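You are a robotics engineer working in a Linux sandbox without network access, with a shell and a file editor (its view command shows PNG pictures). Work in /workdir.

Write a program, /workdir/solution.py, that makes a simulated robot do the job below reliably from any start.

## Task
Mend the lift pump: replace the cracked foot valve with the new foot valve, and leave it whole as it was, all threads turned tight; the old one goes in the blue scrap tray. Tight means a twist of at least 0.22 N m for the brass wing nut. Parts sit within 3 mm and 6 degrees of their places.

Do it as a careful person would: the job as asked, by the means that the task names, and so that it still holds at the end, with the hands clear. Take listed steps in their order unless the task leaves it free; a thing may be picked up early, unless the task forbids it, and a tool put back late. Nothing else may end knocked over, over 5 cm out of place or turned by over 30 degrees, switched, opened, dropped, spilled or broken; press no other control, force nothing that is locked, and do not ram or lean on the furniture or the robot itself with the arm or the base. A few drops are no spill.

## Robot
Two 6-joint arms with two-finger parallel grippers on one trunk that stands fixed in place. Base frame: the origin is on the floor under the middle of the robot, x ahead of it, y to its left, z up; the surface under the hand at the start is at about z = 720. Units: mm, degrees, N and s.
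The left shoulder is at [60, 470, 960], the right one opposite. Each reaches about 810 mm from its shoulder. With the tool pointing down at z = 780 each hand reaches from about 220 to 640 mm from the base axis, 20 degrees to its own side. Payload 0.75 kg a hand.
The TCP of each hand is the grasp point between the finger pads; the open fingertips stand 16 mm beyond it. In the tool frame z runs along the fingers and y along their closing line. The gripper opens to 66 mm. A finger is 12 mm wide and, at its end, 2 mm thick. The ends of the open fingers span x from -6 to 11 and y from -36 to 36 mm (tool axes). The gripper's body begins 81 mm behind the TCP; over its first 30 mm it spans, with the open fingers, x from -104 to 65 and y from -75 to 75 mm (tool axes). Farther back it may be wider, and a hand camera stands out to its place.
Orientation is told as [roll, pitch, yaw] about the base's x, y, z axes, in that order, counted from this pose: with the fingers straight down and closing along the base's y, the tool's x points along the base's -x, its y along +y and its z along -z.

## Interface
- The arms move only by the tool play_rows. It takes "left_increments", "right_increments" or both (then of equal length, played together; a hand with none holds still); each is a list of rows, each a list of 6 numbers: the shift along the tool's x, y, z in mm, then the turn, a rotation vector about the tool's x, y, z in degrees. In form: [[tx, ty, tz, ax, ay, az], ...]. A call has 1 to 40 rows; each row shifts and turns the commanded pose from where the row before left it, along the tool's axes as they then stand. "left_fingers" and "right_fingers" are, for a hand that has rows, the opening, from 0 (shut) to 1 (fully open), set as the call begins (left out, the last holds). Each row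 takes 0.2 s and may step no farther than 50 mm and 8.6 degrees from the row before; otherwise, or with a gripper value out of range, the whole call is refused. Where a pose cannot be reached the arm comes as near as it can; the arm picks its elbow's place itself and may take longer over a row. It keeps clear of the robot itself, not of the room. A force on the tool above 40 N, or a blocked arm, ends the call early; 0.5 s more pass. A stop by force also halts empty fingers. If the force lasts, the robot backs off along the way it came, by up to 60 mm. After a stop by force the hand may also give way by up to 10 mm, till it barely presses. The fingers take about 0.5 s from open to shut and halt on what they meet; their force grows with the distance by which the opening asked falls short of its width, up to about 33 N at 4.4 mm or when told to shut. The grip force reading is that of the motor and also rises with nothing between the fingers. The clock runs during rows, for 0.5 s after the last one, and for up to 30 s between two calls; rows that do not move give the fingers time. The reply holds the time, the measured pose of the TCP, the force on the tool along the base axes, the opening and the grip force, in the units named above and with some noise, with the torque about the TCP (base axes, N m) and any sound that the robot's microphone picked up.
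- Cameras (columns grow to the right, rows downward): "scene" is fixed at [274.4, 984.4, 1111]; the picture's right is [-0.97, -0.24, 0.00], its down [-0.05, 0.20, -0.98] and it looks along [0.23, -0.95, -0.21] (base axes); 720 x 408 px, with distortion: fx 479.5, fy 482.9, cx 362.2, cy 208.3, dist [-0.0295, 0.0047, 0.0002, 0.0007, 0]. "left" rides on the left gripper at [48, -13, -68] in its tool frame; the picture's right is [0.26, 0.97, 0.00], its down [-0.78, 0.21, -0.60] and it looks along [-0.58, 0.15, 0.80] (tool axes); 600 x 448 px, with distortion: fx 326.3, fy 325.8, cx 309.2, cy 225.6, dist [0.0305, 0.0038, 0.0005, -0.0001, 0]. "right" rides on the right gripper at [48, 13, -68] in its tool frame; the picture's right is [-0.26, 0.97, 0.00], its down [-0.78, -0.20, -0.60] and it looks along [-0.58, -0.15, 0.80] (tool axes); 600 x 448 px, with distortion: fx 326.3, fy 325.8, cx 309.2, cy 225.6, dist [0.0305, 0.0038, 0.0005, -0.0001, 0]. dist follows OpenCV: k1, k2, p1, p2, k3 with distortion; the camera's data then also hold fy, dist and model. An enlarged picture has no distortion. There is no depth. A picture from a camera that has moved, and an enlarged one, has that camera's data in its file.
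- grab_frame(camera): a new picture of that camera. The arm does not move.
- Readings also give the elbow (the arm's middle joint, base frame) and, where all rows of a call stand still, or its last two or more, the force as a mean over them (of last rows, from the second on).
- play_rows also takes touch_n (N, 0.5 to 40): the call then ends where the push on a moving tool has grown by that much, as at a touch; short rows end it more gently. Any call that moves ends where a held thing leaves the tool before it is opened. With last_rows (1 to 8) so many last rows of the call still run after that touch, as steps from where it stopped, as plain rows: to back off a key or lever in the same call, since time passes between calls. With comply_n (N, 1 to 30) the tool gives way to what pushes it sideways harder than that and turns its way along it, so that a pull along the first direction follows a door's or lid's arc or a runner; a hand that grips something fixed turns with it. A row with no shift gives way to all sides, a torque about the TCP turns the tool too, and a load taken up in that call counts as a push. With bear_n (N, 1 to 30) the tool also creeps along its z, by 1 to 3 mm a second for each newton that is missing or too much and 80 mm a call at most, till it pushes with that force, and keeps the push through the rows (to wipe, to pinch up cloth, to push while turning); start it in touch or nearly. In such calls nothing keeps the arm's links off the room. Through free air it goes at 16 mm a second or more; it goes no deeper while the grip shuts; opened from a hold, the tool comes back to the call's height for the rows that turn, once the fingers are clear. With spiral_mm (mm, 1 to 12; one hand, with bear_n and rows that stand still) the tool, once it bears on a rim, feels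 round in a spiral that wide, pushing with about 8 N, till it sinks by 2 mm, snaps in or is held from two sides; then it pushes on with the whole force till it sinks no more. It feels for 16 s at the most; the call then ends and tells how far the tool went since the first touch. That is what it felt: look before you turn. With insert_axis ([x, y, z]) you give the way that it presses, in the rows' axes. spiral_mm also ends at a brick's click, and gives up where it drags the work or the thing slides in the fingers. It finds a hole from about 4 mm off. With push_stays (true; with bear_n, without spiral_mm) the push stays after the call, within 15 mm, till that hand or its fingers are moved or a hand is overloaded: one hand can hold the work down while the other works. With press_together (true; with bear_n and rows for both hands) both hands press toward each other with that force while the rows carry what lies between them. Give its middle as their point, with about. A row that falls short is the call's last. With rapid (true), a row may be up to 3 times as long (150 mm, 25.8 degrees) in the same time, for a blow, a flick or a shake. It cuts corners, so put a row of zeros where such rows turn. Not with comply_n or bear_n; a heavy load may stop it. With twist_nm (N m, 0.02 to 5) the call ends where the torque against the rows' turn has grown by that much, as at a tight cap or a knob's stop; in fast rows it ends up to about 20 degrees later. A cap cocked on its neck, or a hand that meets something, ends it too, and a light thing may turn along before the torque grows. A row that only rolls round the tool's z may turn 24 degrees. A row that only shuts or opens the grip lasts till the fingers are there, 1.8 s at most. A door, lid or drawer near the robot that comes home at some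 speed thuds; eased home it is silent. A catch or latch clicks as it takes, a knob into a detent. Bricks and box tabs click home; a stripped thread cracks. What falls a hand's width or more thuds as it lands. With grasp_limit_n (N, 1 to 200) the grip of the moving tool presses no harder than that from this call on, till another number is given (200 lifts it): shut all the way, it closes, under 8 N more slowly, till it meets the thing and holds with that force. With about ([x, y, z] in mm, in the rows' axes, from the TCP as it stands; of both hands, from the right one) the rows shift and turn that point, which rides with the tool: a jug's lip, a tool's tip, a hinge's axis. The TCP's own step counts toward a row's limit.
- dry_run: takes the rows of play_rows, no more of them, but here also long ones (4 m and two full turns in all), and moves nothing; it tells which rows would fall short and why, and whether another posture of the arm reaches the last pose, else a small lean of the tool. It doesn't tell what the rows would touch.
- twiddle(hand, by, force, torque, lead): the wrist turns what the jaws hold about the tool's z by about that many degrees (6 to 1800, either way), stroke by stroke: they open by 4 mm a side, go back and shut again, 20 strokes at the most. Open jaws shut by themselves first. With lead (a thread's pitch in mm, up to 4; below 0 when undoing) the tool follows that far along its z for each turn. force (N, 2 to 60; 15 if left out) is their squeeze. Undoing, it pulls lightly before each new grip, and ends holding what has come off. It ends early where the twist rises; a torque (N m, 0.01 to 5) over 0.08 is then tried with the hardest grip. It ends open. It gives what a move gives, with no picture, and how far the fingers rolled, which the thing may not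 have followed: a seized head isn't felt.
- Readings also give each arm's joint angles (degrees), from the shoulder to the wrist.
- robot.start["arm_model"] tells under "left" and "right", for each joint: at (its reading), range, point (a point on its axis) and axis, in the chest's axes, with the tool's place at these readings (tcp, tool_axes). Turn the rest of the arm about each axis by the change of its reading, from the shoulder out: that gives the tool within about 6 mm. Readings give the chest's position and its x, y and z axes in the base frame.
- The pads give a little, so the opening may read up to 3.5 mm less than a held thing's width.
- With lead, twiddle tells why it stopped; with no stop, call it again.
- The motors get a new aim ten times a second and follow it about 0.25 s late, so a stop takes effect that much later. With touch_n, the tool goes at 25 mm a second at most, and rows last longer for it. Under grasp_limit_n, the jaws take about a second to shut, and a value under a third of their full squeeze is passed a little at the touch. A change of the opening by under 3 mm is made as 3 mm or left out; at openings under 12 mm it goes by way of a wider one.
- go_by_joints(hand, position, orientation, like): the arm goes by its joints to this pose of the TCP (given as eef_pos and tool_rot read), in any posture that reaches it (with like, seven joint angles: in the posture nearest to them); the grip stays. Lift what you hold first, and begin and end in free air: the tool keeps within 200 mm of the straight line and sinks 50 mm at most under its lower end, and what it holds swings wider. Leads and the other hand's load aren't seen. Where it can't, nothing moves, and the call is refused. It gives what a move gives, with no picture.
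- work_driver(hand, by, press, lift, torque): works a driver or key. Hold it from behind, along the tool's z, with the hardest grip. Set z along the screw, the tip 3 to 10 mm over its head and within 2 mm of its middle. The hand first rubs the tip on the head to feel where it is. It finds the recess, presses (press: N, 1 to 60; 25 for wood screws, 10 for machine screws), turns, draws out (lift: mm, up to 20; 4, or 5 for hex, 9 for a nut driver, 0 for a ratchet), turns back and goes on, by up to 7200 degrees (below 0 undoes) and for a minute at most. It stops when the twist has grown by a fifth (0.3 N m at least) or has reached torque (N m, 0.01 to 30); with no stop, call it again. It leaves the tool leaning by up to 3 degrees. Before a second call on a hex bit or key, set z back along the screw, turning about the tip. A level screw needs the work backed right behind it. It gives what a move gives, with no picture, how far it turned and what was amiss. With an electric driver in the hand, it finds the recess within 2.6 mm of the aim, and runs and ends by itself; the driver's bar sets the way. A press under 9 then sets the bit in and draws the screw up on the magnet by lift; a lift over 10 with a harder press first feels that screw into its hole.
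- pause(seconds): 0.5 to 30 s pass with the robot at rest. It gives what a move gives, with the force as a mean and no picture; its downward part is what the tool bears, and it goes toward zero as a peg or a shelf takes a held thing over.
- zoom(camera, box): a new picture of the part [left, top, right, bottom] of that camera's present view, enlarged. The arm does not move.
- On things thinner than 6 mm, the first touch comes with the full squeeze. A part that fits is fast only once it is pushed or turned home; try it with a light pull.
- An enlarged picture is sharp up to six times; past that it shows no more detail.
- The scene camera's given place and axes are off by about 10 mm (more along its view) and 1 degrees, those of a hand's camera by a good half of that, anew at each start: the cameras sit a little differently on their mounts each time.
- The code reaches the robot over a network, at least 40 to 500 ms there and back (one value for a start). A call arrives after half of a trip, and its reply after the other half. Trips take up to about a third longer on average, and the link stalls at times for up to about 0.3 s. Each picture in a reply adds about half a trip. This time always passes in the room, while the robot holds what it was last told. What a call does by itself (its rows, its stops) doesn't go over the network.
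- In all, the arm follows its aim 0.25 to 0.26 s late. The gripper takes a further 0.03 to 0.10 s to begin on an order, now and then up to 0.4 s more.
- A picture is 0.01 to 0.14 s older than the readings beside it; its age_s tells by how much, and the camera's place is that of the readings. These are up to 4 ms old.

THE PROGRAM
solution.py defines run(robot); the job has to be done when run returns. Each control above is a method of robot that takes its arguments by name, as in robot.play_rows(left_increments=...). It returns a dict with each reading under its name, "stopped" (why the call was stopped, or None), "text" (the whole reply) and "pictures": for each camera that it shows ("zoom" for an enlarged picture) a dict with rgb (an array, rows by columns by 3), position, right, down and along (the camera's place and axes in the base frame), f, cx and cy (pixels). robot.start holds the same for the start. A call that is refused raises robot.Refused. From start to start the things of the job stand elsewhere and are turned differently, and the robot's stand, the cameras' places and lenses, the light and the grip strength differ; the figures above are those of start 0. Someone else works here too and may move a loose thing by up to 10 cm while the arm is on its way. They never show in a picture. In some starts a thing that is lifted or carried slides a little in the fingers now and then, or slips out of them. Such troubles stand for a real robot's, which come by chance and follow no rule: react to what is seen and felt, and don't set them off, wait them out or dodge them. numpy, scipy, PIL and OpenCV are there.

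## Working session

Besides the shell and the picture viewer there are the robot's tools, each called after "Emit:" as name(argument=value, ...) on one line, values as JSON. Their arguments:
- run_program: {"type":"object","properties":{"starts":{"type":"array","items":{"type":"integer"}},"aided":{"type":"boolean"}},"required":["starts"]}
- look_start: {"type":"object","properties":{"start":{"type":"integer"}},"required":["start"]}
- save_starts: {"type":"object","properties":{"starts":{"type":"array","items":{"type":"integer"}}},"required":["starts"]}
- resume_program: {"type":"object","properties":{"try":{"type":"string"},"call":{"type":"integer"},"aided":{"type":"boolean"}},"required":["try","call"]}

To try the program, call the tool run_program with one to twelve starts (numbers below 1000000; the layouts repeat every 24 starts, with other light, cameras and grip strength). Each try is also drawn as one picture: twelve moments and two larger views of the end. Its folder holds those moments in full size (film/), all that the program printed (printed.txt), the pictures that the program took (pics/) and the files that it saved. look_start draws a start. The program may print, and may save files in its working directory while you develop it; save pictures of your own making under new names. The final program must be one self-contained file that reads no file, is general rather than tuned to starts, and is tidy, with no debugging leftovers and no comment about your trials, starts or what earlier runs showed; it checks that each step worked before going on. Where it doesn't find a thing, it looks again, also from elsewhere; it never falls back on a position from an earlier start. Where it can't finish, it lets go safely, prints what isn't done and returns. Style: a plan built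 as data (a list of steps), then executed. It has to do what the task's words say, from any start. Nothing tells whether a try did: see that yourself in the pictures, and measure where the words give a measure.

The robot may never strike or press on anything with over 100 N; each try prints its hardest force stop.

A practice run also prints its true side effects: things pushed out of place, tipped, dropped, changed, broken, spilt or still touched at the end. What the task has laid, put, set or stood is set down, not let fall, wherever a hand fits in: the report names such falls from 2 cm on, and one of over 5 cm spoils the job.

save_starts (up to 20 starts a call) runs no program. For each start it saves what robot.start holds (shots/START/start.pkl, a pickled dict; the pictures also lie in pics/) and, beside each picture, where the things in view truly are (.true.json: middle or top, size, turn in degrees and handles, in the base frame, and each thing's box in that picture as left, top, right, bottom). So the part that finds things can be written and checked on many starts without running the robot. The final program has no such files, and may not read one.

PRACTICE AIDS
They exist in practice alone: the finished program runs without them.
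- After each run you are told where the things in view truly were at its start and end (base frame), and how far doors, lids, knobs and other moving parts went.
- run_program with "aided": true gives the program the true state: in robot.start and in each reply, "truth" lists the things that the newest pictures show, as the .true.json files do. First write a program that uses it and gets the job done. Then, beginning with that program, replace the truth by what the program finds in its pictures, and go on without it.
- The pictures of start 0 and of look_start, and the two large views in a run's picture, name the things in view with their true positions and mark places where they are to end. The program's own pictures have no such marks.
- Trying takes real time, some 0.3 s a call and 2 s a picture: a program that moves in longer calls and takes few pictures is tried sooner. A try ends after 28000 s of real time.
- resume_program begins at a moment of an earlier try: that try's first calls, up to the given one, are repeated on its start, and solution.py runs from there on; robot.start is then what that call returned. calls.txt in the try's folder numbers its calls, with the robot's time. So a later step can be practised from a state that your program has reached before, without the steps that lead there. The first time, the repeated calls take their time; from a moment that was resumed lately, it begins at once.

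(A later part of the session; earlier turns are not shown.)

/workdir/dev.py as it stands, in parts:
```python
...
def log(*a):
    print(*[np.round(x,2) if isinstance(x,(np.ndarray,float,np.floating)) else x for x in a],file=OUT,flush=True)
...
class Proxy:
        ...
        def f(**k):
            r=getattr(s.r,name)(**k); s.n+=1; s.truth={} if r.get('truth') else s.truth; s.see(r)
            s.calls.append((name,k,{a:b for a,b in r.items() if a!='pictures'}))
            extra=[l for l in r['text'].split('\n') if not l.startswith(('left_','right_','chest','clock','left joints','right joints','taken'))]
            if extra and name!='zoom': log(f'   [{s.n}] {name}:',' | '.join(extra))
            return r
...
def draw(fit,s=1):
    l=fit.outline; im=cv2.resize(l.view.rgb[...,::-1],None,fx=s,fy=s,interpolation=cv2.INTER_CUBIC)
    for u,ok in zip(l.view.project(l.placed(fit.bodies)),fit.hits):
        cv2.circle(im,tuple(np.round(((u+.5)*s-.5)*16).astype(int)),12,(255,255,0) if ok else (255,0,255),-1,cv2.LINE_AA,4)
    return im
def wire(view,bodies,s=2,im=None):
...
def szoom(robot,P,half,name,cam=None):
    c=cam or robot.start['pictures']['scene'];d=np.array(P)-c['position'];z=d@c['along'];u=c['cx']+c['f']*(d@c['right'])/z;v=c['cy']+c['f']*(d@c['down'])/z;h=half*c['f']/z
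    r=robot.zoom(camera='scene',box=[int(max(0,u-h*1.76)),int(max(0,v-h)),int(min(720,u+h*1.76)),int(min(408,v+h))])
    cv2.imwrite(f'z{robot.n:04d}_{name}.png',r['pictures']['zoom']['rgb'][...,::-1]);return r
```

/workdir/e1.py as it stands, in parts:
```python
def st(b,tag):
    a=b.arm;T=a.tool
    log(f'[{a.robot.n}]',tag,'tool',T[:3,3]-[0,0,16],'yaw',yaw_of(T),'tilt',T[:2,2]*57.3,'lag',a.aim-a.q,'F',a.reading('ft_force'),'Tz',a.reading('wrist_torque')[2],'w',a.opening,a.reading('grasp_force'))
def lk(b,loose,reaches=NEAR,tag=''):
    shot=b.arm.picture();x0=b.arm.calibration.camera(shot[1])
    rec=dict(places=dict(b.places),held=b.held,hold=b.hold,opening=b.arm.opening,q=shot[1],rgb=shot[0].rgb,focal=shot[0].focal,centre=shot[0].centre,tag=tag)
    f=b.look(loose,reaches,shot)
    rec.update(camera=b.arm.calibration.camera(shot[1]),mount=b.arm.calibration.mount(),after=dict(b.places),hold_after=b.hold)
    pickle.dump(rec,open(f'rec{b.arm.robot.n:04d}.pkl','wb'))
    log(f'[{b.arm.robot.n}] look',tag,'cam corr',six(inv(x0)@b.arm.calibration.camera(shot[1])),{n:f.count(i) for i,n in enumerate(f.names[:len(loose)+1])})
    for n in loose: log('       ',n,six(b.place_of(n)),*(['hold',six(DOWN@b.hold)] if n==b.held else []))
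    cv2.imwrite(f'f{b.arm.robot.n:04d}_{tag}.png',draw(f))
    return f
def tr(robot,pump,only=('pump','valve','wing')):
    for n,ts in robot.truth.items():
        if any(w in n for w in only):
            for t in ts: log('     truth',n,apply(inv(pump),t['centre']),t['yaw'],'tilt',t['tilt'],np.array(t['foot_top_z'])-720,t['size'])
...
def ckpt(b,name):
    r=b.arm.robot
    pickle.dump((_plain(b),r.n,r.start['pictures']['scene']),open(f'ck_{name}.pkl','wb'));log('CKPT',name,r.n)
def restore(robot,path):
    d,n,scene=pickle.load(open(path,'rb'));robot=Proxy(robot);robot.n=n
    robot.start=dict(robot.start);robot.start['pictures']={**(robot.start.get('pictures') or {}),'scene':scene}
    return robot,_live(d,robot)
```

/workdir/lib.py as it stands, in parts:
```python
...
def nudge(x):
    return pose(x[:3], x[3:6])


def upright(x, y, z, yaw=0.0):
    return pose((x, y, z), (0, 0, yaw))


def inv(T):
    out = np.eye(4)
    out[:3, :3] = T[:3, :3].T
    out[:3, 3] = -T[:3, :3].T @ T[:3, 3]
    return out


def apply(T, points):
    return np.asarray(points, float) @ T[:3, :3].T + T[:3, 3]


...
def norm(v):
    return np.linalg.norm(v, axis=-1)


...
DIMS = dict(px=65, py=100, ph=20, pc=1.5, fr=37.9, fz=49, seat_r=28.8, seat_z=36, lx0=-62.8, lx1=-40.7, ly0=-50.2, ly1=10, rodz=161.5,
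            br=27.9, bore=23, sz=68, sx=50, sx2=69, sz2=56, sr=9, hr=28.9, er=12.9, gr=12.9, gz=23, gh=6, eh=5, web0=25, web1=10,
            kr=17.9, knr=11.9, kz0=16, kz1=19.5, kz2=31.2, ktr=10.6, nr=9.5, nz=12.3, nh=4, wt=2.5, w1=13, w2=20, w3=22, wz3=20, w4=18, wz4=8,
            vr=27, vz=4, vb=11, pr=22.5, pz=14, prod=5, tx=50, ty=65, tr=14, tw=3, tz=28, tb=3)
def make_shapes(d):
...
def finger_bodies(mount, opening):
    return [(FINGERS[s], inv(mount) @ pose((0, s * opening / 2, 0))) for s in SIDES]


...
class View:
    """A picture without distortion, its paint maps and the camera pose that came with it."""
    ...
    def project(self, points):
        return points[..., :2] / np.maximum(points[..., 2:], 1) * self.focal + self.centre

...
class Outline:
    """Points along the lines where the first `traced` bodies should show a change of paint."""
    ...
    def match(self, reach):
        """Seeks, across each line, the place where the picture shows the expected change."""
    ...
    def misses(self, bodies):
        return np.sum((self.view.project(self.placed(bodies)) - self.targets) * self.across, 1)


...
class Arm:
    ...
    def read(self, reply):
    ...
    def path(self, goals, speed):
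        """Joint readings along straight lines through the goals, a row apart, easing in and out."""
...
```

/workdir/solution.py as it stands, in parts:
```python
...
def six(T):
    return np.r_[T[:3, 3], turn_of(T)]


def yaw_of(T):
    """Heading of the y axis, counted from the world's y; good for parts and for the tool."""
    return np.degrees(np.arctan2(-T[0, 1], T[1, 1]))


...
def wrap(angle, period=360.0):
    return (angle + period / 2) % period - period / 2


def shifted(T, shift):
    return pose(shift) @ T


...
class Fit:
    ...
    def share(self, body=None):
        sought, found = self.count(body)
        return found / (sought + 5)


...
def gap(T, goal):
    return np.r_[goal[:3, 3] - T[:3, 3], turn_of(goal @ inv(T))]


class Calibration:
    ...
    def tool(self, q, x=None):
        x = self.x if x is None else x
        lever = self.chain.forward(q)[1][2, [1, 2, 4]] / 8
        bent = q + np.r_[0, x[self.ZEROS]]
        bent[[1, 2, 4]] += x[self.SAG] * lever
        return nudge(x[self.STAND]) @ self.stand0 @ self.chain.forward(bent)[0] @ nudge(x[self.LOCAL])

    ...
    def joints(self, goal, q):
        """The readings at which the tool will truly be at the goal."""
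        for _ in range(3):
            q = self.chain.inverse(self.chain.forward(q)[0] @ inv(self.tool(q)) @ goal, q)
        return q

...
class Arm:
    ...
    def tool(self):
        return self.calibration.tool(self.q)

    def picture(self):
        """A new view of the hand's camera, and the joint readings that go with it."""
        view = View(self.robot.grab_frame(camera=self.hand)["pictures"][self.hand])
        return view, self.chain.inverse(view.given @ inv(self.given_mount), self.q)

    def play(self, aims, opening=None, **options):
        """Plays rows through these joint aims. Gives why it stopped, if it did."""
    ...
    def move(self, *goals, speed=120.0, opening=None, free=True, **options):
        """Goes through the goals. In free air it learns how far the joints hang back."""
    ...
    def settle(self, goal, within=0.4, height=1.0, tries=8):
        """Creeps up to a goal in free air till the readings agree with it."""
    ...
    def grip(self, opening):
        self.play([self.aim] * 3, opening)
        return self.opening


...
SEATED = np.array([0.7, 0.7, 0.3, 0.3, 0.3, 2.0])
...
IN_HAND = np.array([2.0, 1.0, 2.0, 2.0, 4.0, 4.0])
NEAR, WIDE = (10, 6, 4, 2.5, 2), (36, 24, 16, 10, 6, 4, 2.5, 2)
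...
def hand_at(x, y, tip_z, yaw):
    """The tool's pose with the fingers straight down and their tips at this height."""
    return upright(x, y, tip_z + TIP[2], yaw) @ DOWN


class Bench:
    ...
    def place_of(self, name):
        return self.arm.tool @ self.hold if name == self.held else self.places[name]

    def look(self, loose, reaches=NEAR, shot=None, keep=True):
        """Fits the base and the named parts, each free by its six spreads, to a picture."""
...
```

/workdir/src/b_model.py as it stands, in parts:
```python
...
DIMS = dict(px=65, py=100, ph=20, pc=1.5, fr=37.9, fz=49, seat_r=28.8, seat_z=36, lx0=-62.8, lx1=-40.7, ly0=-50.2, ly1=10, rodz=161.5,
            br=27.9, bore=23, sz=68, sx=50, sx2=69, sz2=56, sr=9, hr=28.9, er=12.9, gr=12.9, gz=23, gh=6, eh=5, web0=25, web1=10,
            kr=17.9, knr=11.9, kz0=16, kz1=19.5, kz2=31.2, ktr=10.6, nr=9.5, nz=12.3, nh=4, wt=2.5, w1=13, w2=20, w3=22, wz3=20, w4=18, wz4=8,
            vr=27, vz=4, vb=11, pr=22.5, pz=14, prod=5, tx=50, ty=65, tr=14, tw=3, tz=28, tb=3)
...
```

```bash
cd /workdir; cat runs/012_start0/log.txt | grep -v "  head\|0. -52. 164\|CKPT" | cut -c1-200
```

```text
q [ 14.49  36.2   68.33   2.42  75.94 -75.29] 1.0
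[51] grip tool [ -0.35  51.95 155.35] yaw -89.85 tilt [-0.25 -0.15] lag [-0.4  -0.28  1.35  0.07 -0.99  0.26] F [ 0.8 -0.1  4.2] Tz -0.08 w 17.8 32.9
[52] loosen 3 tool [ -0.38  51.95 155.15] yaw -87.19 tilt [-0.27 -0.21] lag [-0.38 -0.3   1.35  0.01 -0.98  0.64] F [-2.4  0.4  4.5] Tz -0.24 w 17.8 33.3
[53] loosen 6 tool [ -0.27  51.91 154.94] yaw -84.03 tilt [-0.16 -0.24] lag [-0.38 -0.26  1.23  0.01 -0.8   0.48] F [ 5.9 -2.1  7.1] Tz -0.17 w 17.8 32.3
[54] loosen 10 tool [ -0.41  51.71 154.95] yaw -80.17 tilt [-0.11 -0.35] lag [-0.37 -0.19  1.12 -0.09 -0.69  0.66] F [0.4 0.2 3.3] Tz -0.14 w 17.5 32.8
[55] loosen 15 tool [ -0.56  52.49 155.23] yaw -74.66 tilt [-0.16 -0.24] lag [-0.32 -0.17  1.14  0.01 -0.81  0.16] F [-1.3 -1.   2.4] Tz 0.02 w 17.1 33.1
[56] loosen 20 tool [ -0.66  52.7  155.22] yaw -69.99 tilt [-0.18 -0.28] lag [-0.28 -0.16  1.12 -0.04 -0.82  0.55] F [1.5 0.  3.4] Tz -0.18 w 16.4 33.0
[57] loosen 30 tool [ -0.91  52.98 154.86] yaw -60.55 tilt [-0.23 -0.15] lag [-0.3  -0.2   1.11  0.07 -0.89  1.07] F [-0.6  1.3  2.8] Tz -0.41 w 16.8 33.1
[58] turned tool [ -0.29  50.55 155.29] yaw 89.82 tilt [ 0.01 -0.33] lag [-0.34 -0.11  1.05 -0.32 -0.61  0.75] F [ 2.8 -1.4  6.9] Tz -0.12 w 16.8 33.0
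[59] pull tool [ -0.6   50.53 155.59] yaw 90.51 tilt [-0.12 -0.29] lag [-0.35 -1.28 -0.17 -0.32  0.63  0.06] F [-0.6 -1.7 -9.7] Tz -0.09 w 16.8 32.9
[62] back tool [ -1.17  52.86 151.94] yaw -88.68 tilt [-0.42 -0.11] lag [-0.33 -0.38  0.86  0.07 -0.57 -0.84] F [ 4.1 -1.9  1.1] Tz 0.06 w 46.5 0.1
[63] look nut cam corr [-0.11 -0.2   0.05 -0.    0.06 -0.01] {'left nut': (98, 43), 'head': (150, 91), 'base': (210, 174)}
        left nut [ -0.01  51.79 152.64  -0.03  -0.29   1.23]
     truth brass wing nut [  0.  52. 165.] 63.0 tilt 0 [152. 177.] [44.0, 19.0, 25.0]
[64] centred tool [ -1.48  51.28 157.31] yaw -88.73 tilt [-0.52  0.16] lag [ 0.16 -1.68  0.33  0.06 -0.83  0.01] F [ 0.   0.1 -5.3] Tz -0.09 w 46.5 0.0
[66] grip tool [ -0.58  51.34 158.11] yaw -88.64 tilt [-0.3   0.11] lag [ 0.19 -1.65  0.44  0.07 -0.74 -0.05] F [ 5.8 -0.3 -1.2] Tz -0.09 w 16.8 33.3
[67] turned tool [ -0.13  52.1  158.42] yaw 90.67 tilt [-0.29  0.45] lag [ 0.33 -1.65  0.5   0.16 -0.88  0.76] F [ 2.2 -0.3  0.2] Tz -0.09 w 16.4 33.6
[68] pull tool [ -0.57  51.85 160.38] yaw 91.29 tilt [-0.53  0.41] lag [ 0.32 -2.76 -0.49  0.07 -0.01  0.15] F [ -8.1   2.4 -21.2] Tz -0.06 w 16.4 33.0
[71] back tool [  1.95  49.94 161.14] yaw -88.11 tilt [ 0.5  -0.23] lag [ 0.16 -1.45  0.68 -0.05 -0.33 -0.58] F [11.7 -4.3 -1.5] Tz 0.04 w 46.5 0.0
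[72] look nut cam corr [ 0.1   0.03 -0.13  0.01 -0.01  0.02] {'left nut': (102, 43), 'head': (141, 90), 'base': (170, 143)}
        left nut [ -0.08  51.78 153.01  -0.03  -0.27   1.17]
     truth brass wing nut [  0.  52. 166.] -112.0 tilt 0 [153. 178.] [44.0, 19.0, 25.0]
[73] centred tool [  0.34  51.82 157.85] yaw -88.79 tilt [ 0.19 -0.01] lag [-0.5  -0.15  1.15  0.09 -0.82 -0.62] F [ 1.1 -1.2  3. ] Tz 0.06 w 46.5 0.0
[74] grip tool [ -0.51  51.92 157.27] yaw -88.88 tilt [ 0.04 -0.01] lag [-0.5  -0.11  0.97  0.06 -0.83 -0.52] F [-3.7  0.2  3.5] Tz 0.09 w 16.4 33.1
[75] turned tool [ -0.16  51.93 157.83] yaw 90.2 tilt [0.1  0.11] lag [-0.35 -0.05  0.99 -0.03 -0.86  0.57] F [ 0.8 -0.7  6.1] Tz -0.08 w 16.4 32.7
[76] pull tool [ -0.64  51.84 158.3 ] yaw 90.45 tilt [-0.07  0.06] lag [-0.34 -1.18 -0.26 -0.12  0.35  0.35] F [ -7.8   1.5 -12.3] Tz -0.05 w 16.4 32.7
[79] back tool [ -1.79  54.23 154.57] yaw -88.49 tilt [-0.38  0.12] lag [-0.29 -0.19  0.59  0.07 -0.8  -0.71] F [-9.   1.6  0.5] Tz 0.07 w 46.5 0.1
[80] look nut cam corr [ 0.04  0.06  0.08 -0.05 -0.02  0.  ] {'left nut': (95, 43), 'head': (139, 88), 'base': (206, 170)}
        left nut [ -0.04  51.8  153.69  -0.05  -0.26  -1.57]
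     truth brass wing nut [  0.  52. 166.] 68.0 tilt 0 [154. 179.] [44.0, 19.0, 25.0]
[81] centred tool [  0.    51.86 157.83] yaw -91.58 tilt [-0.03 -0.02] lag [ 0.17 -1.67  0.15  0.17 -0.4  -0.58] F [-0.3  0.3 -4.5] Tz 0.08 w 46.5 0.0
[82] grip tool [ -0.32  51.87 158.3 ] yaw -91.62 tilt [-0.18 -0.06] lag [ 0.19 -1.68  0.25  0.09 -0.62 -0.5 ] F [-3.3  1.   0.6] Tz 0.13 w 16.4 33.3
[83] turned tool [ -0.31  51.88 158.85] yaw 87.23 tilt [-0.17  0.25] lag [ 0.26 -1.67  0.34  0.1  -0.79  0.72] F [1.6 1.4 0.2] Tz -0.09 w 16.4 32.9
[84] pull tool [ -0.77  51.81 160.7 ] yaw 87.73 tilt [-0.41  0.29] lag [ 0.25 -2.79 -0.66  0.08  0.07  0.21] F [ -5.3   2.2 -20.5] Tz 0.0 w 16.4 32.9
[87] back tool [  0.64  50.68 163.37] yaw -91.1 tilt [ 0.29 -0.22] lag [ 0.1  -1.31  0.59  0.06 -0.85 -1.11] F [-0.5  0.4 -2.6] Tz 0.06 w 46.5 0.0
[88] look nut cam corr [-0.01 -0.06 -0.04  0.04 -0.01 -0.02] {'left nut': (91, 45), 'head': (137, 93), 'base': (174, 149)}
        left nut [ -0.12  51.74 154.13  -0.04  -0.25 -12.15]
     truth brass wing nut [  0.  52. 167.] -115.0 tilt 0 [154. 179.] [44.0, 19.0, 25.0]
[89] centred tool [  0.47  52.38 160.8 ] yaw -102.29 tilt [ 0.09 -0.19] lag [-0.38 -0.1   1.28 -0.09 -0.92 -0.29] F [ 1.4 -1.6  3.1] Tz 0.07 w 46.5 0.1
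[91] grip tool [ -0.17  52.89 159.86] yaw -102.39 tilt [-0.18 -0.23] lag [-0.3  -0.18  1.24 -0.19 -1.06 -0.09] F [ 7.6 -1.3  7.6] Tz -0.07 w 17.1 33.5
[92] turned tool [ -0.72  50.6  160.2 ] yaw 76.73 tilt [ 0.13 -0.06] lag [-0.47 -0.02  1.03 -0.17 -0.84  0.62] F [ 1.7 -1.8  6.6] Tz -0.15 w 16.4 33.1
[93] pull tool [ -1.04  50.44 160.58] yaw 77.22 tilt [-0.22  0.03] lag [-0.49 -1.35  0.11 -0.19  0.03  0.11] F [  1.5  -1.1 -11.2] Tz -0.05 w 16.4 33.5
[96] back tool [ -1.12  54.82 156.68] yaw -101.62 tilt [-0.49  0.04] lag [-0.19 -0.32  0.87 -0.   -0.91 -0.79] F [-7.3  0.7 -0.9] Tz 0.07 w 46.5 0.1
[97] look nut cam corr [ 0.16  0.19 -0.06 -0.06 -0.07  0.01] {'left nut': (96, 44), 'head': (131, 82), 'base': (201, 156)}
        left nut [ -0.14  51.69 154.81  -0.02  -0.26 -19.92]
     truth brass wing nut [  0.  52. 167.] 56.0 tilt 0 [155. 180.] [44.0, 19.0, 25.0]
[98] centred tool [  1.12  51.61 159.29] yaw -109.7 tilt [0.26 0.04] lag [ 0.2  -1.67  0.33  0.07 -0.63 -0.66] F [-0.3 -0.1 -4.5] Tz 0.1 w 46.5 0.0
[99] grip tool [ -0.24  52.65 159.84] yaw -110.07 tilt [-0.18  0.21] lag [ 0.26 -1.65  0.4   0.11 -1.19 -0.25] F [2.2 0.7 0.6] Tz 0.04 w 16.8 32.8
[100] turned tool [ -0.55  51.31 160.45] yaw 68.94 tilt [0.14 0.34] lag [ 0.2  -1.58  0.4   0.01 -1.18  0.71] F [ 6.1 -1.4  0.5] Tz -0.11 w 16.4 32.8
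[101] pull tool [ -1.28  51.15 162.06] yaw 69.55 tilt [-0.11  0.5 ] lag [ 0.13 -2.7  -0.66  0.1  -0.31  0.  ] F [ -5.3   3.  -19.2] Tz -0.04 w 16.4 32.9
[104] back tool [  2.99  49.61 163.82] yaw -109.62 tilt [ 1.05 -0.22] lag [ 0.06 -1.32  0.58  0.03 -0.42 -0.88] F [ 8.4 -2.6 -1.9] Tz 0.05 w 46.5 0.0
[105] look nut cam corr [-0.11 -0.08 -0.09  0.04 -0.04  0.04] {'left nut': (110, 58), 'head': (134, 84), 'base': (177, 146)}
        left nut [ -0.1   51.66 155.57   0.01  -0.23 -30.15]
     truth brass wing nut [  0.  52. 168.] -132.0 tilt 0 [156. 181.] [44.0, 19.0, 25.0]
[106] centred tool [ -2.96  52.08 160.63] yaw -120.31 tilt [-0.56 -0.02] lag [-0.46  0.02  0.93  0.11 -0.68 -0.4 ] F [ 1.3 -1.9  2.6] Tz 0.07 w 46.5 0.0
[107] grip tool [ -1.5   50.54 159.72] yaw -120.55 tilt [-0.22 -0.45] lag [-0.45 -0.09  0.94 -0.23 -0.14 -0.08] F [-1.6  0.4  0.5] Tz 0.05 w 16.8 32.9
[108] turned tool [  0.38  53.42 159.95] yaw 59.09 tilt [0.5  0.13] lag [-0.21 -0.05  0.91  0.33  0.15  0.39] F [ 3.9 -0.9  3.4] Tz -0.09 w 16.8 32.9
[109] pull tool [ -0.07  53.37 160.4 ] yaw 59.74 tilt [-0.03  0.14] lag [-0.18 -1.46  0.15  0.19  0.79 -0.19] F [  6.   -1.1 -11.8] Tz 0.07 w 16.8 33.1
[112] back tool [ -4.59  55.4  157.92] yaw -119.38 tilt [-1.01  0.02] lag [-0.12  0.06  0.32  0.03 -0.55 -0.98] F [-8.5  2.5  1.4] Tz 0.09 w 46.5 0.0
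[113] look nut cam corr [ 0.27  0.08  0.34  0.01 -0.03 -0.03] {'left nut': (112, 42), 'head': (114, 55), 'base': (218, 181)}
        left nut [ -0.13  51.72 156.23  -0.01  -0.2  -34.85]
     truth brass wing nut [  0.  52. 169.] 37.0 tilt 0 [156. 181.] [44.0, 19.0, 25.0]
[114] centred tool [  2.17  51.46 162.16] yaw -124.83 tilt [ 0.45 -0.06] lag [ 0.19 -0.14  0.37 -0.02 -0.78 -0.5 ] F [-8.2  2.8 -0.4] Tz 0.11 w 46.5 0.1
[116] grip tool [  0.97  53.61 162.15] yaw -124.85 tilt [0.12 0.39] lag [ 0.25 -0.1   0.31  0.34 -1.2  -0.51] F [-7.2  2.8  4.7] Tz 0.0 w 16.4 33.1
[117] turned tool [ -1.07  50.82 162.2 ] yaw 53.96 tilt [0.09 0.19] lag [ 0.06 -0.09  0.3  -0.05 -1.48  0.59] F [-2.9  1.3  8.1] Tz -0.14 w 16.4 33.1
[118] pull tool [ -1.47  50.73 162.58] yaw 54.41 tilt [-0.05  0.22] lag [ 0.04 -1.21 -0.97 -0.05 -0.24  0.12] F [-14.8   3.9 -10.8] Tz -0.02 w 16.4 32.9
[121] back tool [  2.35  49.34 161.65] yaw -124.94 tilt [ 0.59 -0.12] lag [-0.03 -0.21  0.4  -0.04 -0.59 -0.6 ] F [-5.8  1.3  1.2] Tz 0.05 w 46.5 0.1
[122] look nut cam corr [-0.1  -0.06 -0.21  0.04 -0.05 -0.03] {'left nut': (100, 42), 'head': (108, 73), 'base': (165, 142)}
        left nut [ -0.12  51.67 156.86   0.06  -0.2  -45.97]
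     truth brass wing nut [  0.  52. 169.] -149.0 tilt 0 [157. 182.] [44.0, 19.0, 25.0]
[123] centred tool [ -2.54  53.15 160.24] yaw -135.92 tilt [-0.46  0.09] lag [-0.4  -1.39  0.68  0.16 -0.46 -0.47] F [10.  -3.7 -2.2] Tz 0.07 w 46.5 0.0
[124] grip tool [ -1.73  51.05 160.15] yaw -136.1 tilt [-0.12 -0.14] lag [-0.56 -1.39  0.67  0.03 -0.06 -0.41] F [12.2 -3.9  0.3] Tz 0.08 w 16.8 32.7
[125] turned tool [  0.71  52.94 161.09] yaw 42.96 tilt [ 0.77 -0.26] lag [-0.25 -1.38  0.83  0.13  0.27  0.82] F [ 5.5 -1.6  0.2] Tz -0.14 w 16.8 33.5
[126] pull tool [ -0.13  53.03 161.46] yaw 43.85 tilt [ 0.49 -0.35] lag [-0.2  -2.5  -0.46 -0.04  1.41  0.01] F [  6.   -1.8 -15.5] Tz -0.02 w 16.8 32.7
[129] back tool [ -2.65  54.4  161.08] yaw -135.47 tilt [-0.58 -0.03] lag [-0.22 -1.32  0.72  0.02 -0.66 -0.7 ] F [ 6.1 -2.3 -1.8] Tz 0.03 w 46.5 0.0
[130] look nut cam corr [ 0.08  0.08 -0.18 -0.03 -0.01  0.03] {'left nut': (101, 48), 'head': (79, 51), 'base': (190, 171)}
        left nut [ -0.14  51.65 157.62   0.13  -0.18 -54.46]
     truth brass wing nut [  0.  52. 170.] 21.0 tilt 0 [157. 182.] [44.0, 19.0, 25.0]
[131] centred tool [  2.33  51.86 164.31] yaw -144.56 tilt [ 0.38 -0.07] lag [ 0.28 -0.11  0.38 -0.03 -0.89 -0.34] F [-12.8   3.3  -1.4] Tz 0.08 w 46.5 0.0
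[132] grip tool [  2.27  54.17 163.84] yaw -144.54 tilt [0.24 0.15] lag [ 0.46 -0.14  0.33  0.15 -1.01 -0.23] F [-7.7  3.4  2.2] Tz 0.06 w 16.4 33.0
[133] turned tool [ -2.23  50.24 163.95] yaw 34.07 tilt [-0.29  0.16] lag [ 0.03 -0.13  0.34 -0.01 -1.92  0.77] F [-8.4  2.2  6.3] Tz -0.12 w 16.4 33.1
[134] pull tool [ -2.56  50.07 164.37] yaw 34.77 tilt [-0.63  0.21] lag [ 0.01 -1.42 -0.64 -0.05 -1.01  0.06] F [-2.9  0.4 -9.4] Tz 0.0 w 16.4 32.9
[137] back tool [  2.57  49.59 163.04] yaw -144.56 tilt [ 0.71 -0.07] lag [ 0.01 -0.12  0.14  0.06 -0.33 -0.63] F [-8.1  1.8 -0.7] Tz 0.07 w 46.5 0.1
[138] look nut cam corr [ 0.22 -0.02  0.24 -0.01 -0.05  0.01] {'left nut': (104, 31), 'head': (91, 57), 'base': (189, 169)}
        left nut [ -0.25  51.74 158.25   0.1   -0.22 -44.25]
     truth brass wing nut [  0.  52. 170.] -170.0 tilt 0 [158. 183.] [44.0, 19.0, 25.0]
[139] centred tool [ -1.04  52.05 161.74] yaw -134.32 tilt [-0.26 -0.15] lag [-0.33 -1.54  0.98 -0.02 -0.41  0.41] F [14.4 -4.6  0. ] Tz -0.1 w 46.5 0.0
[141] grip tool [ -0.81  51.62 161.46] yaw -134.12 tilt [ 0.09 -0.33] lag [-0.34 -1.34  0.56 -0.1   0.19  0.21] F [ 5.1 -1.4  0.1] Tz -0.07 w 17.5 33.0
[142] turned tool [ -0.98  51.76 162.54] yaw 45.56 tilt [ 0.6  -0.38] lag [-0.29 -1.21  0.56 -0.13  0.17  0.6 ] F [14.3 -4.1  0.8] Tz -0.14 w 16.8 31.5
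[143] pull tool [ -1.75  51.47 166.53] yaw 46.02 tilt [ 0.09 -0.31] lag [-0.32 -2.37  0.05 -0.19  0.31  0.12] F [ -4.2  -1.  -19.3] Tz -0.13 w 16.8 31.5
[146] back tool [ -1.29  55.25 166.48] yaw -132.85 tilt [ 0.14 -0.21] lag [-0.02 -0.75  0.52  0.03 -0.34 -0.76] F [ 2.   0.4 -0.3] Tz 0.09 w 46.5 0.1
[147] look nut cam corr [-0.08  0.09 -0.15  0.01  0.03  0.02] {'left nut': (102, 38), 'head': (85, 62), 'base': (182, 169)}
        left nut [ -0.19  51.68 158.78   0.13  -0.19 -56.51]
     truth brass wing nut [  0.  52. 171.] 16.0 tilt 0 [159. 184.] [44.0, 19.0, 25.0]
[148] centred tool [ -0.35  52.35 164.68] yaw -146.66 tilt [0.05 0.09] lag [ 0.3   0.06 -0.05 -0.1  -0.46 -0.13] F [-8.6  2.3 -0.7] Tz 0.08 w 46.5 0.1
[149] grip tool [ -0.04  52.12 164.73] yaw -146.76 tilt [0.13 0.22] lag [ 0.23  0.02  0.03  0.04 -0.46 -0.13] F [-12.6   4.5  -0.3] Tz 0.08 w 16.8 32.9
[150] turned tool [ -0.59  51.66 165.18] yaw 32.49 tilt [0.24 0.28] lag [ 0.17 -0.11  0.34  0.11 -0.89  0.55] F [ 7.8 -1.2  6.2] Tz -0.08 w 16.4 32.9
[151] pull tool [ -1.02  51.57 165.58] yaw 32.91 tilt [0.06 0.26] lag [ 0.17 -1.24 -0.92  0.05  0.31  0.14] F [-13.4   4.1 -16. ] Tz -0.06 w 16.4 33.2
[154] back tool [  0.97  51.01 165.12] yaw -146.0 tilt [0.22 0.16] lag [ 0.15 -0.16  0.42  0.02 -0.57 -0.95] F [-5.5  1.2 -0.2] Tz 0.06 w 46.5 0.1
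[155] look nut cam corr [-0.07 -0.06  0.13 -0.   -0.01 -0.  ] {'left nut': (104, 42), 'head': (85, 60), 'base': (192, 166)}
        left nut [ -0.25  51.69 159.49   0.15  -0.19 -64.87]
     truth brass wing nut [  0.  52. 172.] -168.0 tilt 0 [159. 184.] [44.0, 19.0, 25.0]
[156] centred tool [ -0.19  52.03 163.59] yaw -154.67 tilt [-0.09 -0.03] lag [-0.34 -1.48  0.91  0.06 -0.61 -0.33] F [ 8.8 -3.3 -1.9] Tz 0.11 w 46.5 0.1
[157] grip tool [ -0.27  52.15 163.6 ] yaw -154.66 tilt [-0.11 -0.02] lag [-0.33 -1.48  0.9   0.07 -0.63 -0.33] F [12.4 -3.9 -0.4] Tz 0.04 w 17.1 33.3
[158] turned tool [ -0.34  52.16 163.88] yaw 24.38 tilt [ 0.39 -0.15] lag [-0.31 -1.32  0.68  0.08 -0.37  0.65] F [13.9 -3.8  0.5] Tz -0.08 w 16.4 32.8
[159] pull tool [ -2.26  52.66 174.59] yaw 24.81 tilt [ 0.23 -0.22] lag [-0.27 -1.58 -0.1  -0.03 -0.49  0.28] F [-1.  -1.3 -4.8] Tz -0.12 w 16.4 32.9
FREE 12
     truth brass wing nut [ -2.  53. 183.] 5.0 tilt 0 [170. 195.] [44.0, 19.0, 25.0]
real 200.87
```

```bash
cd /workdir
cat > dims.py <<'E'
# fits model dimensions to recorded views
import pickle,glob,sys,copy
import numpy as np, cv2
exec(''.join(open(f).read() for f in sorted(glob.glob('/workdir/src/[a-c]_*.py'))));exec(open('/workdir/dev.py').read())
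def view_of(r):
    return View(dict(rgb=r['rgb'],f=r['focal'][0],fy=r['focal'][1],cx=r['centre'][0],cy=r['centre'][1],position=[0,0,0],right=[1,0,0],down=[0,1,0],along=[0,0,1]))
class Rec:
    def __init__(s,path,loose,over={},cam=(.5,.5,.5,.2,.2,.2)):
        s.r=r=pickle.load(open(path,'rb'));s.path=path;s.view=view_of(r);s.places=dict(r['after']);s.cam=np.array(cam)
        h=r['held']
        if h:
            for k,v in (r['hold_after'].items() if isinstance(r['hold_after'],dict) else [(h,r['hold_after'])]): s.places[k]=r['camera']@inv(r['mount'])@v
        for k,v in over.items():
            if v is None: s.places.pop(k,None)
            else: s.places[k]=v
        s.loose={'base':np.zeros(6),**{k:np.array(v,float) for k,v in loose.items()}};s.names=list(s.loose)+[n for n in s.places if n not in s.loose]
        s.x=np.zeros(6+6*len(s.loose));s.fing=finger_bodies(r['mount'],r['opening'])
    def bodies(s,shapes,x=None):
        x=s.x if x is None else x;W=inv(s.r['camera']@nudge(x[:6]*s.cam));sp=list(s.loose.values())
        return [(shapes[n],W@s.places[n]@(nudge(x[6+6*i:12+6*i]*sp[i]) if i<len(sp) else np.eye(4))) for i,n in enumerate(s.names)]+s.fing
def anchors(line,bodies):
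    out=[None]*len(line.who)
    for i in set(line.who):
        k=np.nonzero(line.who==i)[0];P=line.points[k];best=np.full(len(k),9.)
        for j,h in enumerate(bodies[i][0]):
            if not h.traced: continue
            e=h.edges[:,:2];a,b=h.points[e[:,0]],h.points[e[:,1]];d=b-a
            t=(np.einsum('nej,ej->ne',P[:,None]-a,d)/(d*d).sum(1)).clip(0,1);dist=norm(a+t[...,None]*d-P[:,None]);m=dist.argmin(1)
            for n in range(len(k)):
                if dist[n,m[n]]<best[n]: best[n]=dist[n,m[n]];out[k[n]]=(j,e[m[n],0],e[m[n],1],t[n,m[n]])
    return out
def fit(recs,keys,reaches=(6,4,3,3,2,2,2),prior=2.0,dims=None):
    d0=dict(dims or DIMS);d=dict(d0)
    for reach in reaches:
        sh=make_shapes(d);shk=[make_shapes({**d,k:d[k]+.02}) for k in keys]
        A=np.eye(len(keys))/prior**2;g=np.array([d[k]-d0[k] for k in keys])/prior**2;per=[];tot=[0,0]
        for r in recs:
            B=r.bodies(sh);line=Outline(r.view,B,len(r.loose),2.0)
            if len(line.who)<8: continue
            line.match(reach);miss=line.misses(B);an=anchors(line,B)
            Jx=np.array([line.misses(r.bodies(sh,r.x+e))-miss for e in np.eye(len(r.x))*1e-3]).T*1e3
            P0=line.points;Jd=[]
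            for s2 in shk:
                line.points=np.array([s2[r.names[i]][j].points[a]*(1-t)+s2[r.names[i]][j].points[b]*t for i,(j,a,b,t) in zip(line.who,an)])
                Jd.append((line.misses(B)-miss)/.02)
            line.points=P0;Jd=np.array(Jd).T.reshape(len(miss),len(keys))
            w=line.matched/(1+(miss/(reach*.4))**2)/2.
            Hxx=Jx.T@(Jx*w[:,None])+np.eye(len(r.x));Hxd=Jx.T@(Jd*w[:,None]);gx=Jx.T@(w*miss)+r.x;Hi=np.linalg.inv(Hxx)
            A+=Jd.T@(Jd*w[:,None])-Hxd.T@Hi@Hxd;g+=Jd.T@(w*miss)-Hxd.T@Hi@gx;per.append((r,Hi,Hxd,gx))
            r.line,r.hits=line,line.matched&(abs(miss)<1.3);tot[0]+=len(miss);tot[1]+=r.hits.sum()
        step=-np.linalg.solve(A,g)
        for k,v in zip(keys,step): d[k]+=v
        for r,Hi,Hxd,gx in per: r.x=r.x-Hi@(gx+Hxd@step)
    print(tot,', '.join(f'{k}={d[k]:.2f}({s:.2f})' for k,s in zip(keys,np.sqrt(np.diag(np.linalg.inv(A))))))
    return d
def show(recs,d,name,part=None,half=70,s=3,cols=4,mode='wire'):
    sh=make_shapes(d);ims=[]
    for r in recs:
        B=r.bodies(sh)
        im=wire(r.view,B,s) if mode=='wire' else draw(type('f',(),dict(outline=r.line,bodies=B,hits=r.hits)),s)
        if part:
            u=r.view.project(apply(B[r.names.index(part)][1],[0,0,12]))
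            im=cv2.getRectSubPix(im,(2*half*s,2*half*s),(float(u[0]*s),float(u[1]*s)))
        cv2.putText(im,r.path[-22:],(3,12),0,.4,(0,255,255));ims.append(im)
    while len(ims)%cols: ims.append(ims[0]*0)
    cv2.imwrite(name,np.vstack([np.hstack(ims[i:i+cols]) for i in range(0,len(ims),cols)]))
E
cat > t7.py <<'E'
from dims import *
S=[.7,.7,.3,.3,.3,2];N=[.3,.3,.3,.3,.3,2]
recs=[Rec(f'runs/{p}.pkl',{'left nut':N,'right nut':N,'head':S}) for p in ['009_start0/rec0009','009_start0/rec0011','009_start0/rec0013','009_start0/rec0027','011_start0/rec0044','011_start0/rec0046','011_start0/rec0049']]
for i,(n,yaw) in enumerate([(63,63),(72,-112),(88,-115),(105,-132),(122,-149),(138,-170)]):
    k={63:0,72:1,88:3,105:5,122:7,138:9}[n]
    recs.append(Rec(f'runs/012_start0/rec{n:04d}.pkl',{'left nut':N,'right nut':N,'head':S},{'left nut':upright(0,52,152.5+.61*k,yaw+90)}))
d=dict(DIMS,w1=13,w2=19,w3=22,wz3=16,w4=18,wz4=8)
d=fit(recs,['nr','nz','nh','wt','w1','w2','w3','wz3','w4','wz4','hr','er','gr','gz','gh','web0','web1'],dims=d)
show(recs[1:],d,'v/d1.png','left nut',half=75,s=3)
E
time python t7.py
```

```text
[10318, np.int64(8543)] nr=9.44(0.03), nz=12.87(0.11), nh=3.59(0.06), wt=2.21(0.03), w1=12.24(0.10), w2=19.69(0.08), w3=22.02(0.08), wz3=17.81(0.24), w4=18.14(0.46), wz4=10.04(0.79), hr=28.94(0.04), er=12.91(0.05), gr=12.85(0.03), gz=24.14(0.09), gh=5.78(0.09), web0=26.69(0.20), web1=8.31(0.13)
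real	0m18.209s
user	0m27.569s
sys	0m1.349s
```

View /workdir/v/d1.png

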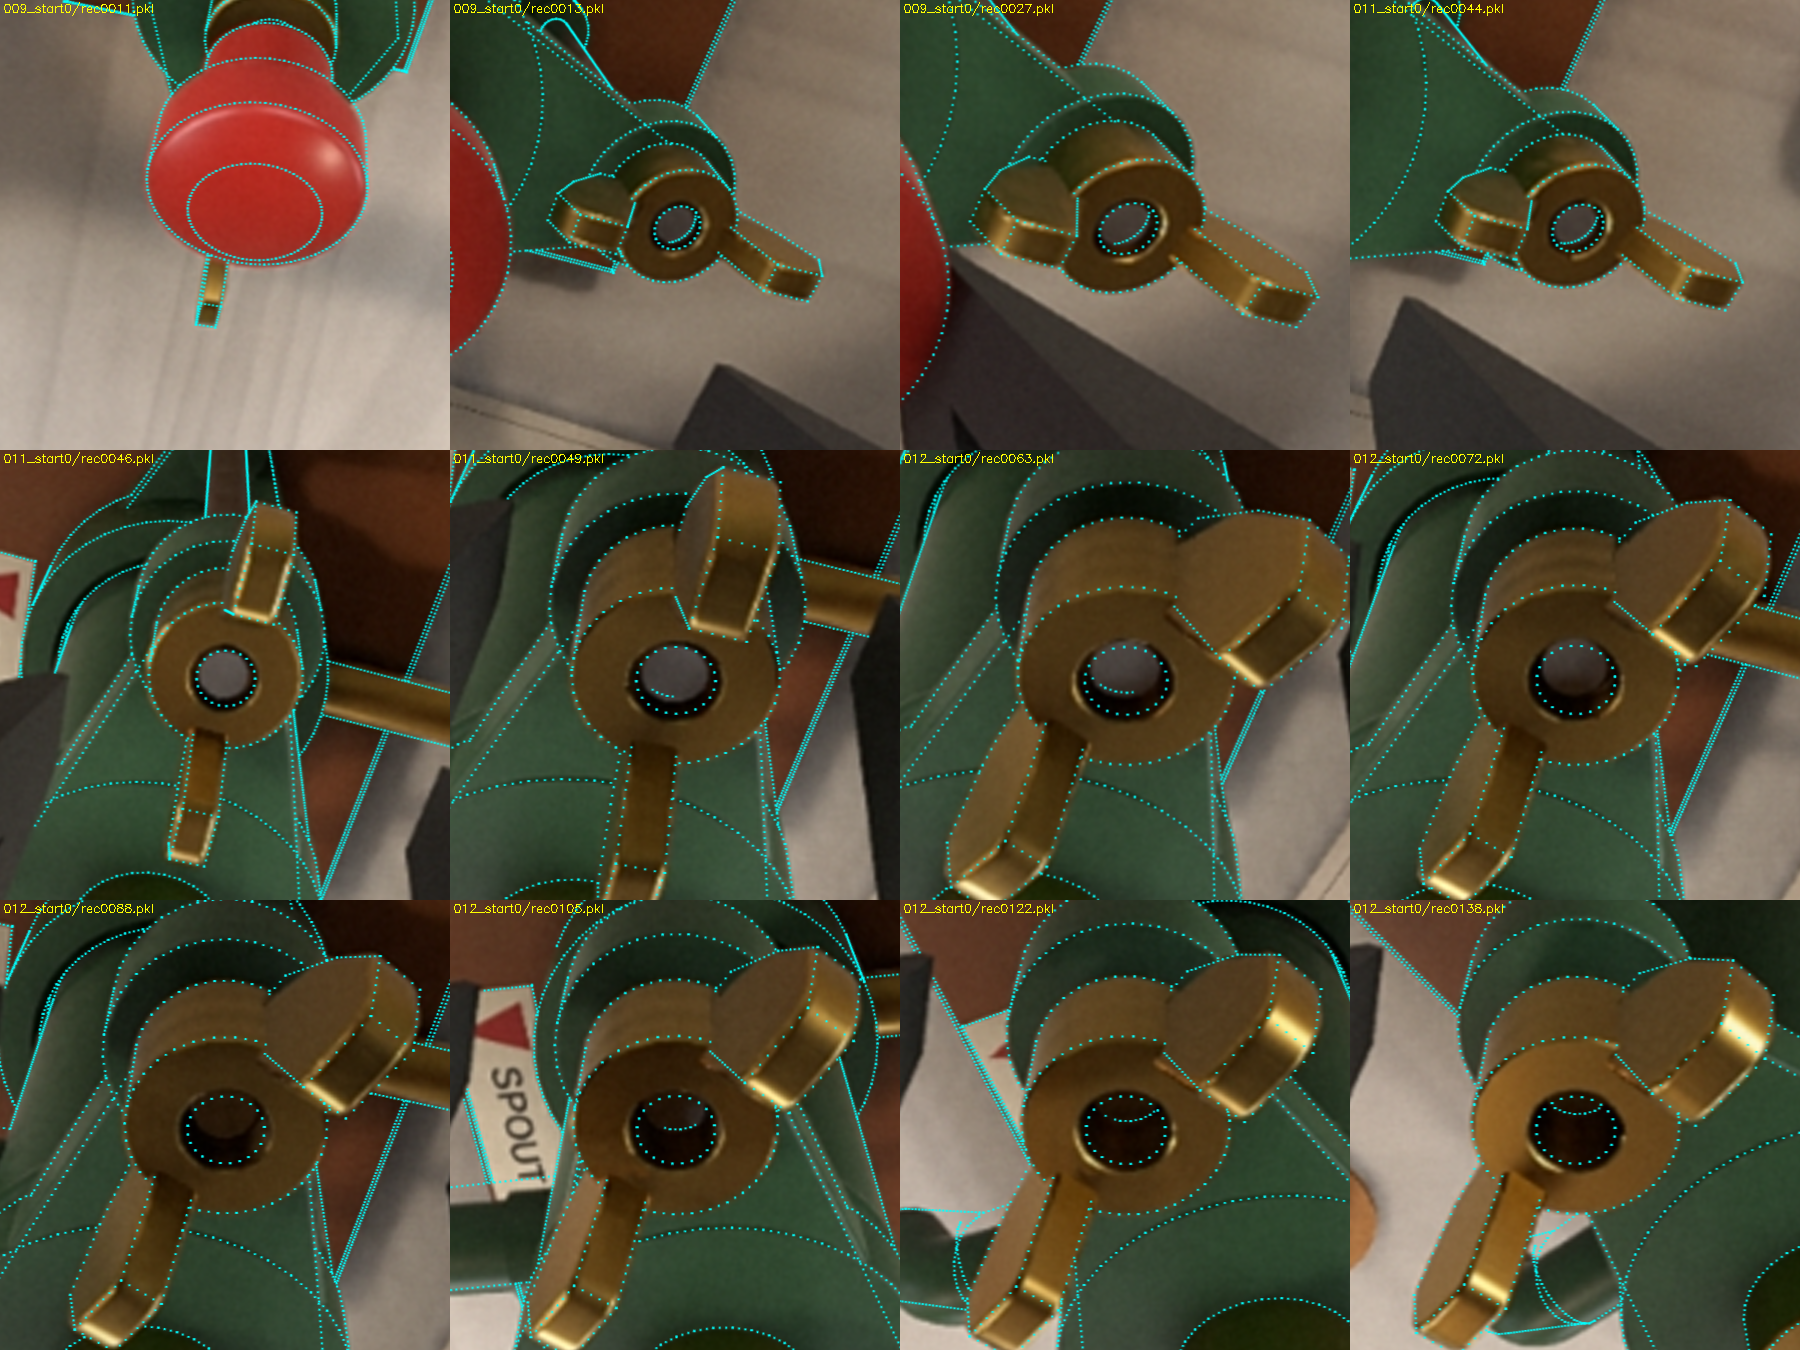

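```bash
cd /workdir; python - <<'E'
s=open('src/b_model.py').read()
s=s.replace("nr=9.5, nz=12.3, nh=4, wt=2.5, w1=13, w2=20, w3=22, wz3=20, w4=18, wz4=8","nr=9.45, nz=12.9, nh=4.2, wt=2.2, w1=12.4, w2=19.6, w3=22, wz3=17.8, w4=18.1, wz4=10")
s=s.replace("gz=23, gh=6, eh=5, web0=25, web1=10","gz=24, gh=5.8, eh=5, web0=26.7, web1=8.3")
open('src/b_model.py','w').write(s)
E
cat > x5.py <<'E'
def nutlook(b,tag):
    shot=b.arm.picture();T=b.places['left nut'];best=None
    for yaw in range(0,180,30):
        b.places['left nut']=T@upright(0,0,0,yaw);f=b.look({'left nut':[.3,.3,1,.3,.3,15]},(10,6,3),shot,keep=False)
        if best is None or f.share(0)>best[0]: best=(f.share(0),yaw)
    b.places['left nut']=T@upright(0,0,0,best[1])
    return lk(b,{'left nut':[.3,.3,1,.3,.3,15],'head':SEATED},(14,10,6,4,2.5,2),tag=tag,shot=shot)
def run(robot):
    robot,b=restore(robot,'/workdir/runs/012_start0/ck_s11.pkl');a=b.arm;pump=upright(555,280,720);t0=time.time()
    R=np.eye(6)[5]*a.spin_sign
    nutlook(b,'nut');tr(robot,pump,['wing'])
    a.grip(0);b.hold=inv(a.tool)@b.places['left nut'];b.held='left nut'
    a.play([a.aim+R*180]);st(b,'turned')
    T=a.tool
    a.move(shifted(T,(0,0,40)),speed=40,free=False);st(b,'lifted')
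    lk(b,{'left nut':IN_HAND,'head':SEATED},tag='held');tr(robot,pump,['wing'])
    a.move(hand_at(0,52,195,90));lk(b,{'left nut':IN_HAND,'head':SEATED},tag='held');tr(robot,pump,['wing'])
    def goal(z): 
        n=b.place_of('left nut');return upright(0,52,z,yaw_of(n))@inv(b.hold)
    g=goal(166);a.move(g,speed=40);a.settle(g,0.6,1.5);st(b,'over');lk(b,{'left nut':IN_HAND,'head':SEATED},tag='held');tr(robot,pump,['wing'])
    szoom(robot,apply(pump,(0,52,165)),40,'over');ckpt(b,'over')
    a.move(goal(154),speed=15,free=False);st(b,'pressed');log(six(b.place_of('left nut')));szoom(robot,apply(pump,(0,52,165)),40,'on');tr(robot,pump,['wing'])
    for i in range(16):
        a0=a.aim.copy();s=a.play([a0-R*k for k in np.arange(1,19)*10],twist_nm=0.3);st(b,f'turned {s}')
        if i<2:
            szoom(robot,apply(pump,(0,52,165)),40,'on');tr(robot,pump,['wing'])
            z1=a.tool[2,3];base=a.aim.copy()
            up=a.calibration.joints(shifted(a.tool,(0,0,6)),a.q)-a.q
            a.play([a.q+a.droop+up+np.sign(up)*a.BAND*[0,1,1,0,1,0]]*2);st(b,'pull');rise=a.tool[2,3]-z1
            if rise>4: log('FREE',i);break
        if b.held: b.places['left nut']=upright(0,52,b.place_of('left nut')[2,3],yaw_of(b.place_of('left nut')));b.held=None
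        else: b.places['left nut']=b.places['left nut']@upright(0,0,-.6,-180)
        if s: break
        a.play([a.q+a.droop]*2);a.grip(47)
        a.play([a.aim+R*180]);st(b,'back')
        if i%3==0: nutlook(b,'nut');tr(robot,pump,['wing'])
        n=b.places['left nut'];g=hand_at(0,52,n[2,3]+5,90+wrap(yaw_of(n),180))
        o=gap(a.tool,g)
        if norm(o[:2])>1.5 or abs(o[2])>2.5 or abs(o[5])>10: a.move(g,speed=40);st(b,'centred')
        ckpt(b,f't{i}')
        a.grip(0);st(b,'grip')
    szoom(robot,apply(pump,(0,52,165)),40,'nut');tr(robot,pump,['wing'])
    log('real',time.time()-t0)
E
python - <<'E'
s=open('/workdir/e1.py').read()
s=s.replace("def lk(b,loose,reaches=NEAR,tag=''):\n    shot=b.arm.picture();","def lk(b,loose,reaches=NEAR,tag='',shot=None):\n    shot=shot or b.arm.picture();")
open('/workdir/e1.py','w').write(s)
E
cat src/*.py dev.py e1.py x5.py > solution.py
```

```text
(no output)
```

Emit:
resume_program(try="runs/012_start0", call=156, aided=true)

```text
start 0: the program ran to its end; ended at 398 s after 97 calls; force stops 0; side effects: lift nut0 is still touched; picture: runs/013_start0/film.png
truly, at the start (base frame, mm): new foot valve middle [396.0, 290.0, 732.0], turned -60.0 degrees; pump barrel middle [532.0, 280.0, 810.0], turned -90.0 degrees; pump plunger middle [555.0, 280.0, 844.0], turned -90.0 degrees; pump head middle [555.0, 280.0, 872.0], turned -90.0 degrees; brass wing nut middle [555.0, 332.0, 884.0], turned -90.0 degrees; brass wing nut middle [555.0, 228.0, 884.0], turned -90.0 degrees; red pump knob middle [555.0, 280.0, 913.0], turned -90.0 degrees; brass bush middle [375.0, -546.0, 731.0], turned -90.0 degrees; brass bush middle [445.0, -540.0, 731.0], turned -90.0 degrees; pale roller middle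 [570.0, -547.0, 793.0], turned -90.0 degrees; brass bush middle [375.0, -614.0, 731.0], turned -90.0 degrees; brass bush middle [445.0, -608.0, 731.0], turned -90.0 degrees; pale roller middle [570.0, -625.0, 793.0], turned -90.0 degrees; brass bush middle [445.0, -676.0, 731.0], turned -90.0 degrees; brass bush middle [375.0, -682.0, 731.0], turned -90.0 degrees; roller holder middle [570.0, -625.0, 734.0], turned -90.0 degrees
truly, at the end (base frame, mm): new foot valve middle [396.0, 290.0, 732.0], turned -60.0 degrees; pump barrel middle [532.0, 280.0, 810.0], turned -90.0 degrees; pump plunger middle [556.0, 280.0, 848.0], turned -90.0 degrees; pump head middle [555.0, 280.0, 872.0], turned -90.0 degrees; brass wing nut middle [555.0, 332.0, 884.0], turned 68.0 degrees; brass wing nut middle [555.0, 228.0, 884.0], turned -90.0 degrees; red pump knob middle [534.0, 468.0, 738.0], turned -89.0 degrees; leaflet middle [775.0, 307.0, 853.0], turned -95.0 degrees; brass bush middle [375.0, -546.0, 731.0], turned -90.0 degrees; brass bush middle [445.0, -540.0, 731.0], turned -90.0 degrees; pale roller middle [570.0, -547.0, 793.0], turned -90.0 degrees; brass bush middle [375.0, -614.0, 731.0], turned -90.0 degrees; brass bush middle [445.0, -608.0, 731.0], turned -90.0 degrees; pale roller middle [570.0, -625.0, 793.0], turned -90.0 degrees; brass bush middle [445.0, -676.0, 731.0], turned -90.0 degrees; brass bush middle [375.0, -682.0, 731.0], turned -90.0 degrees
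```

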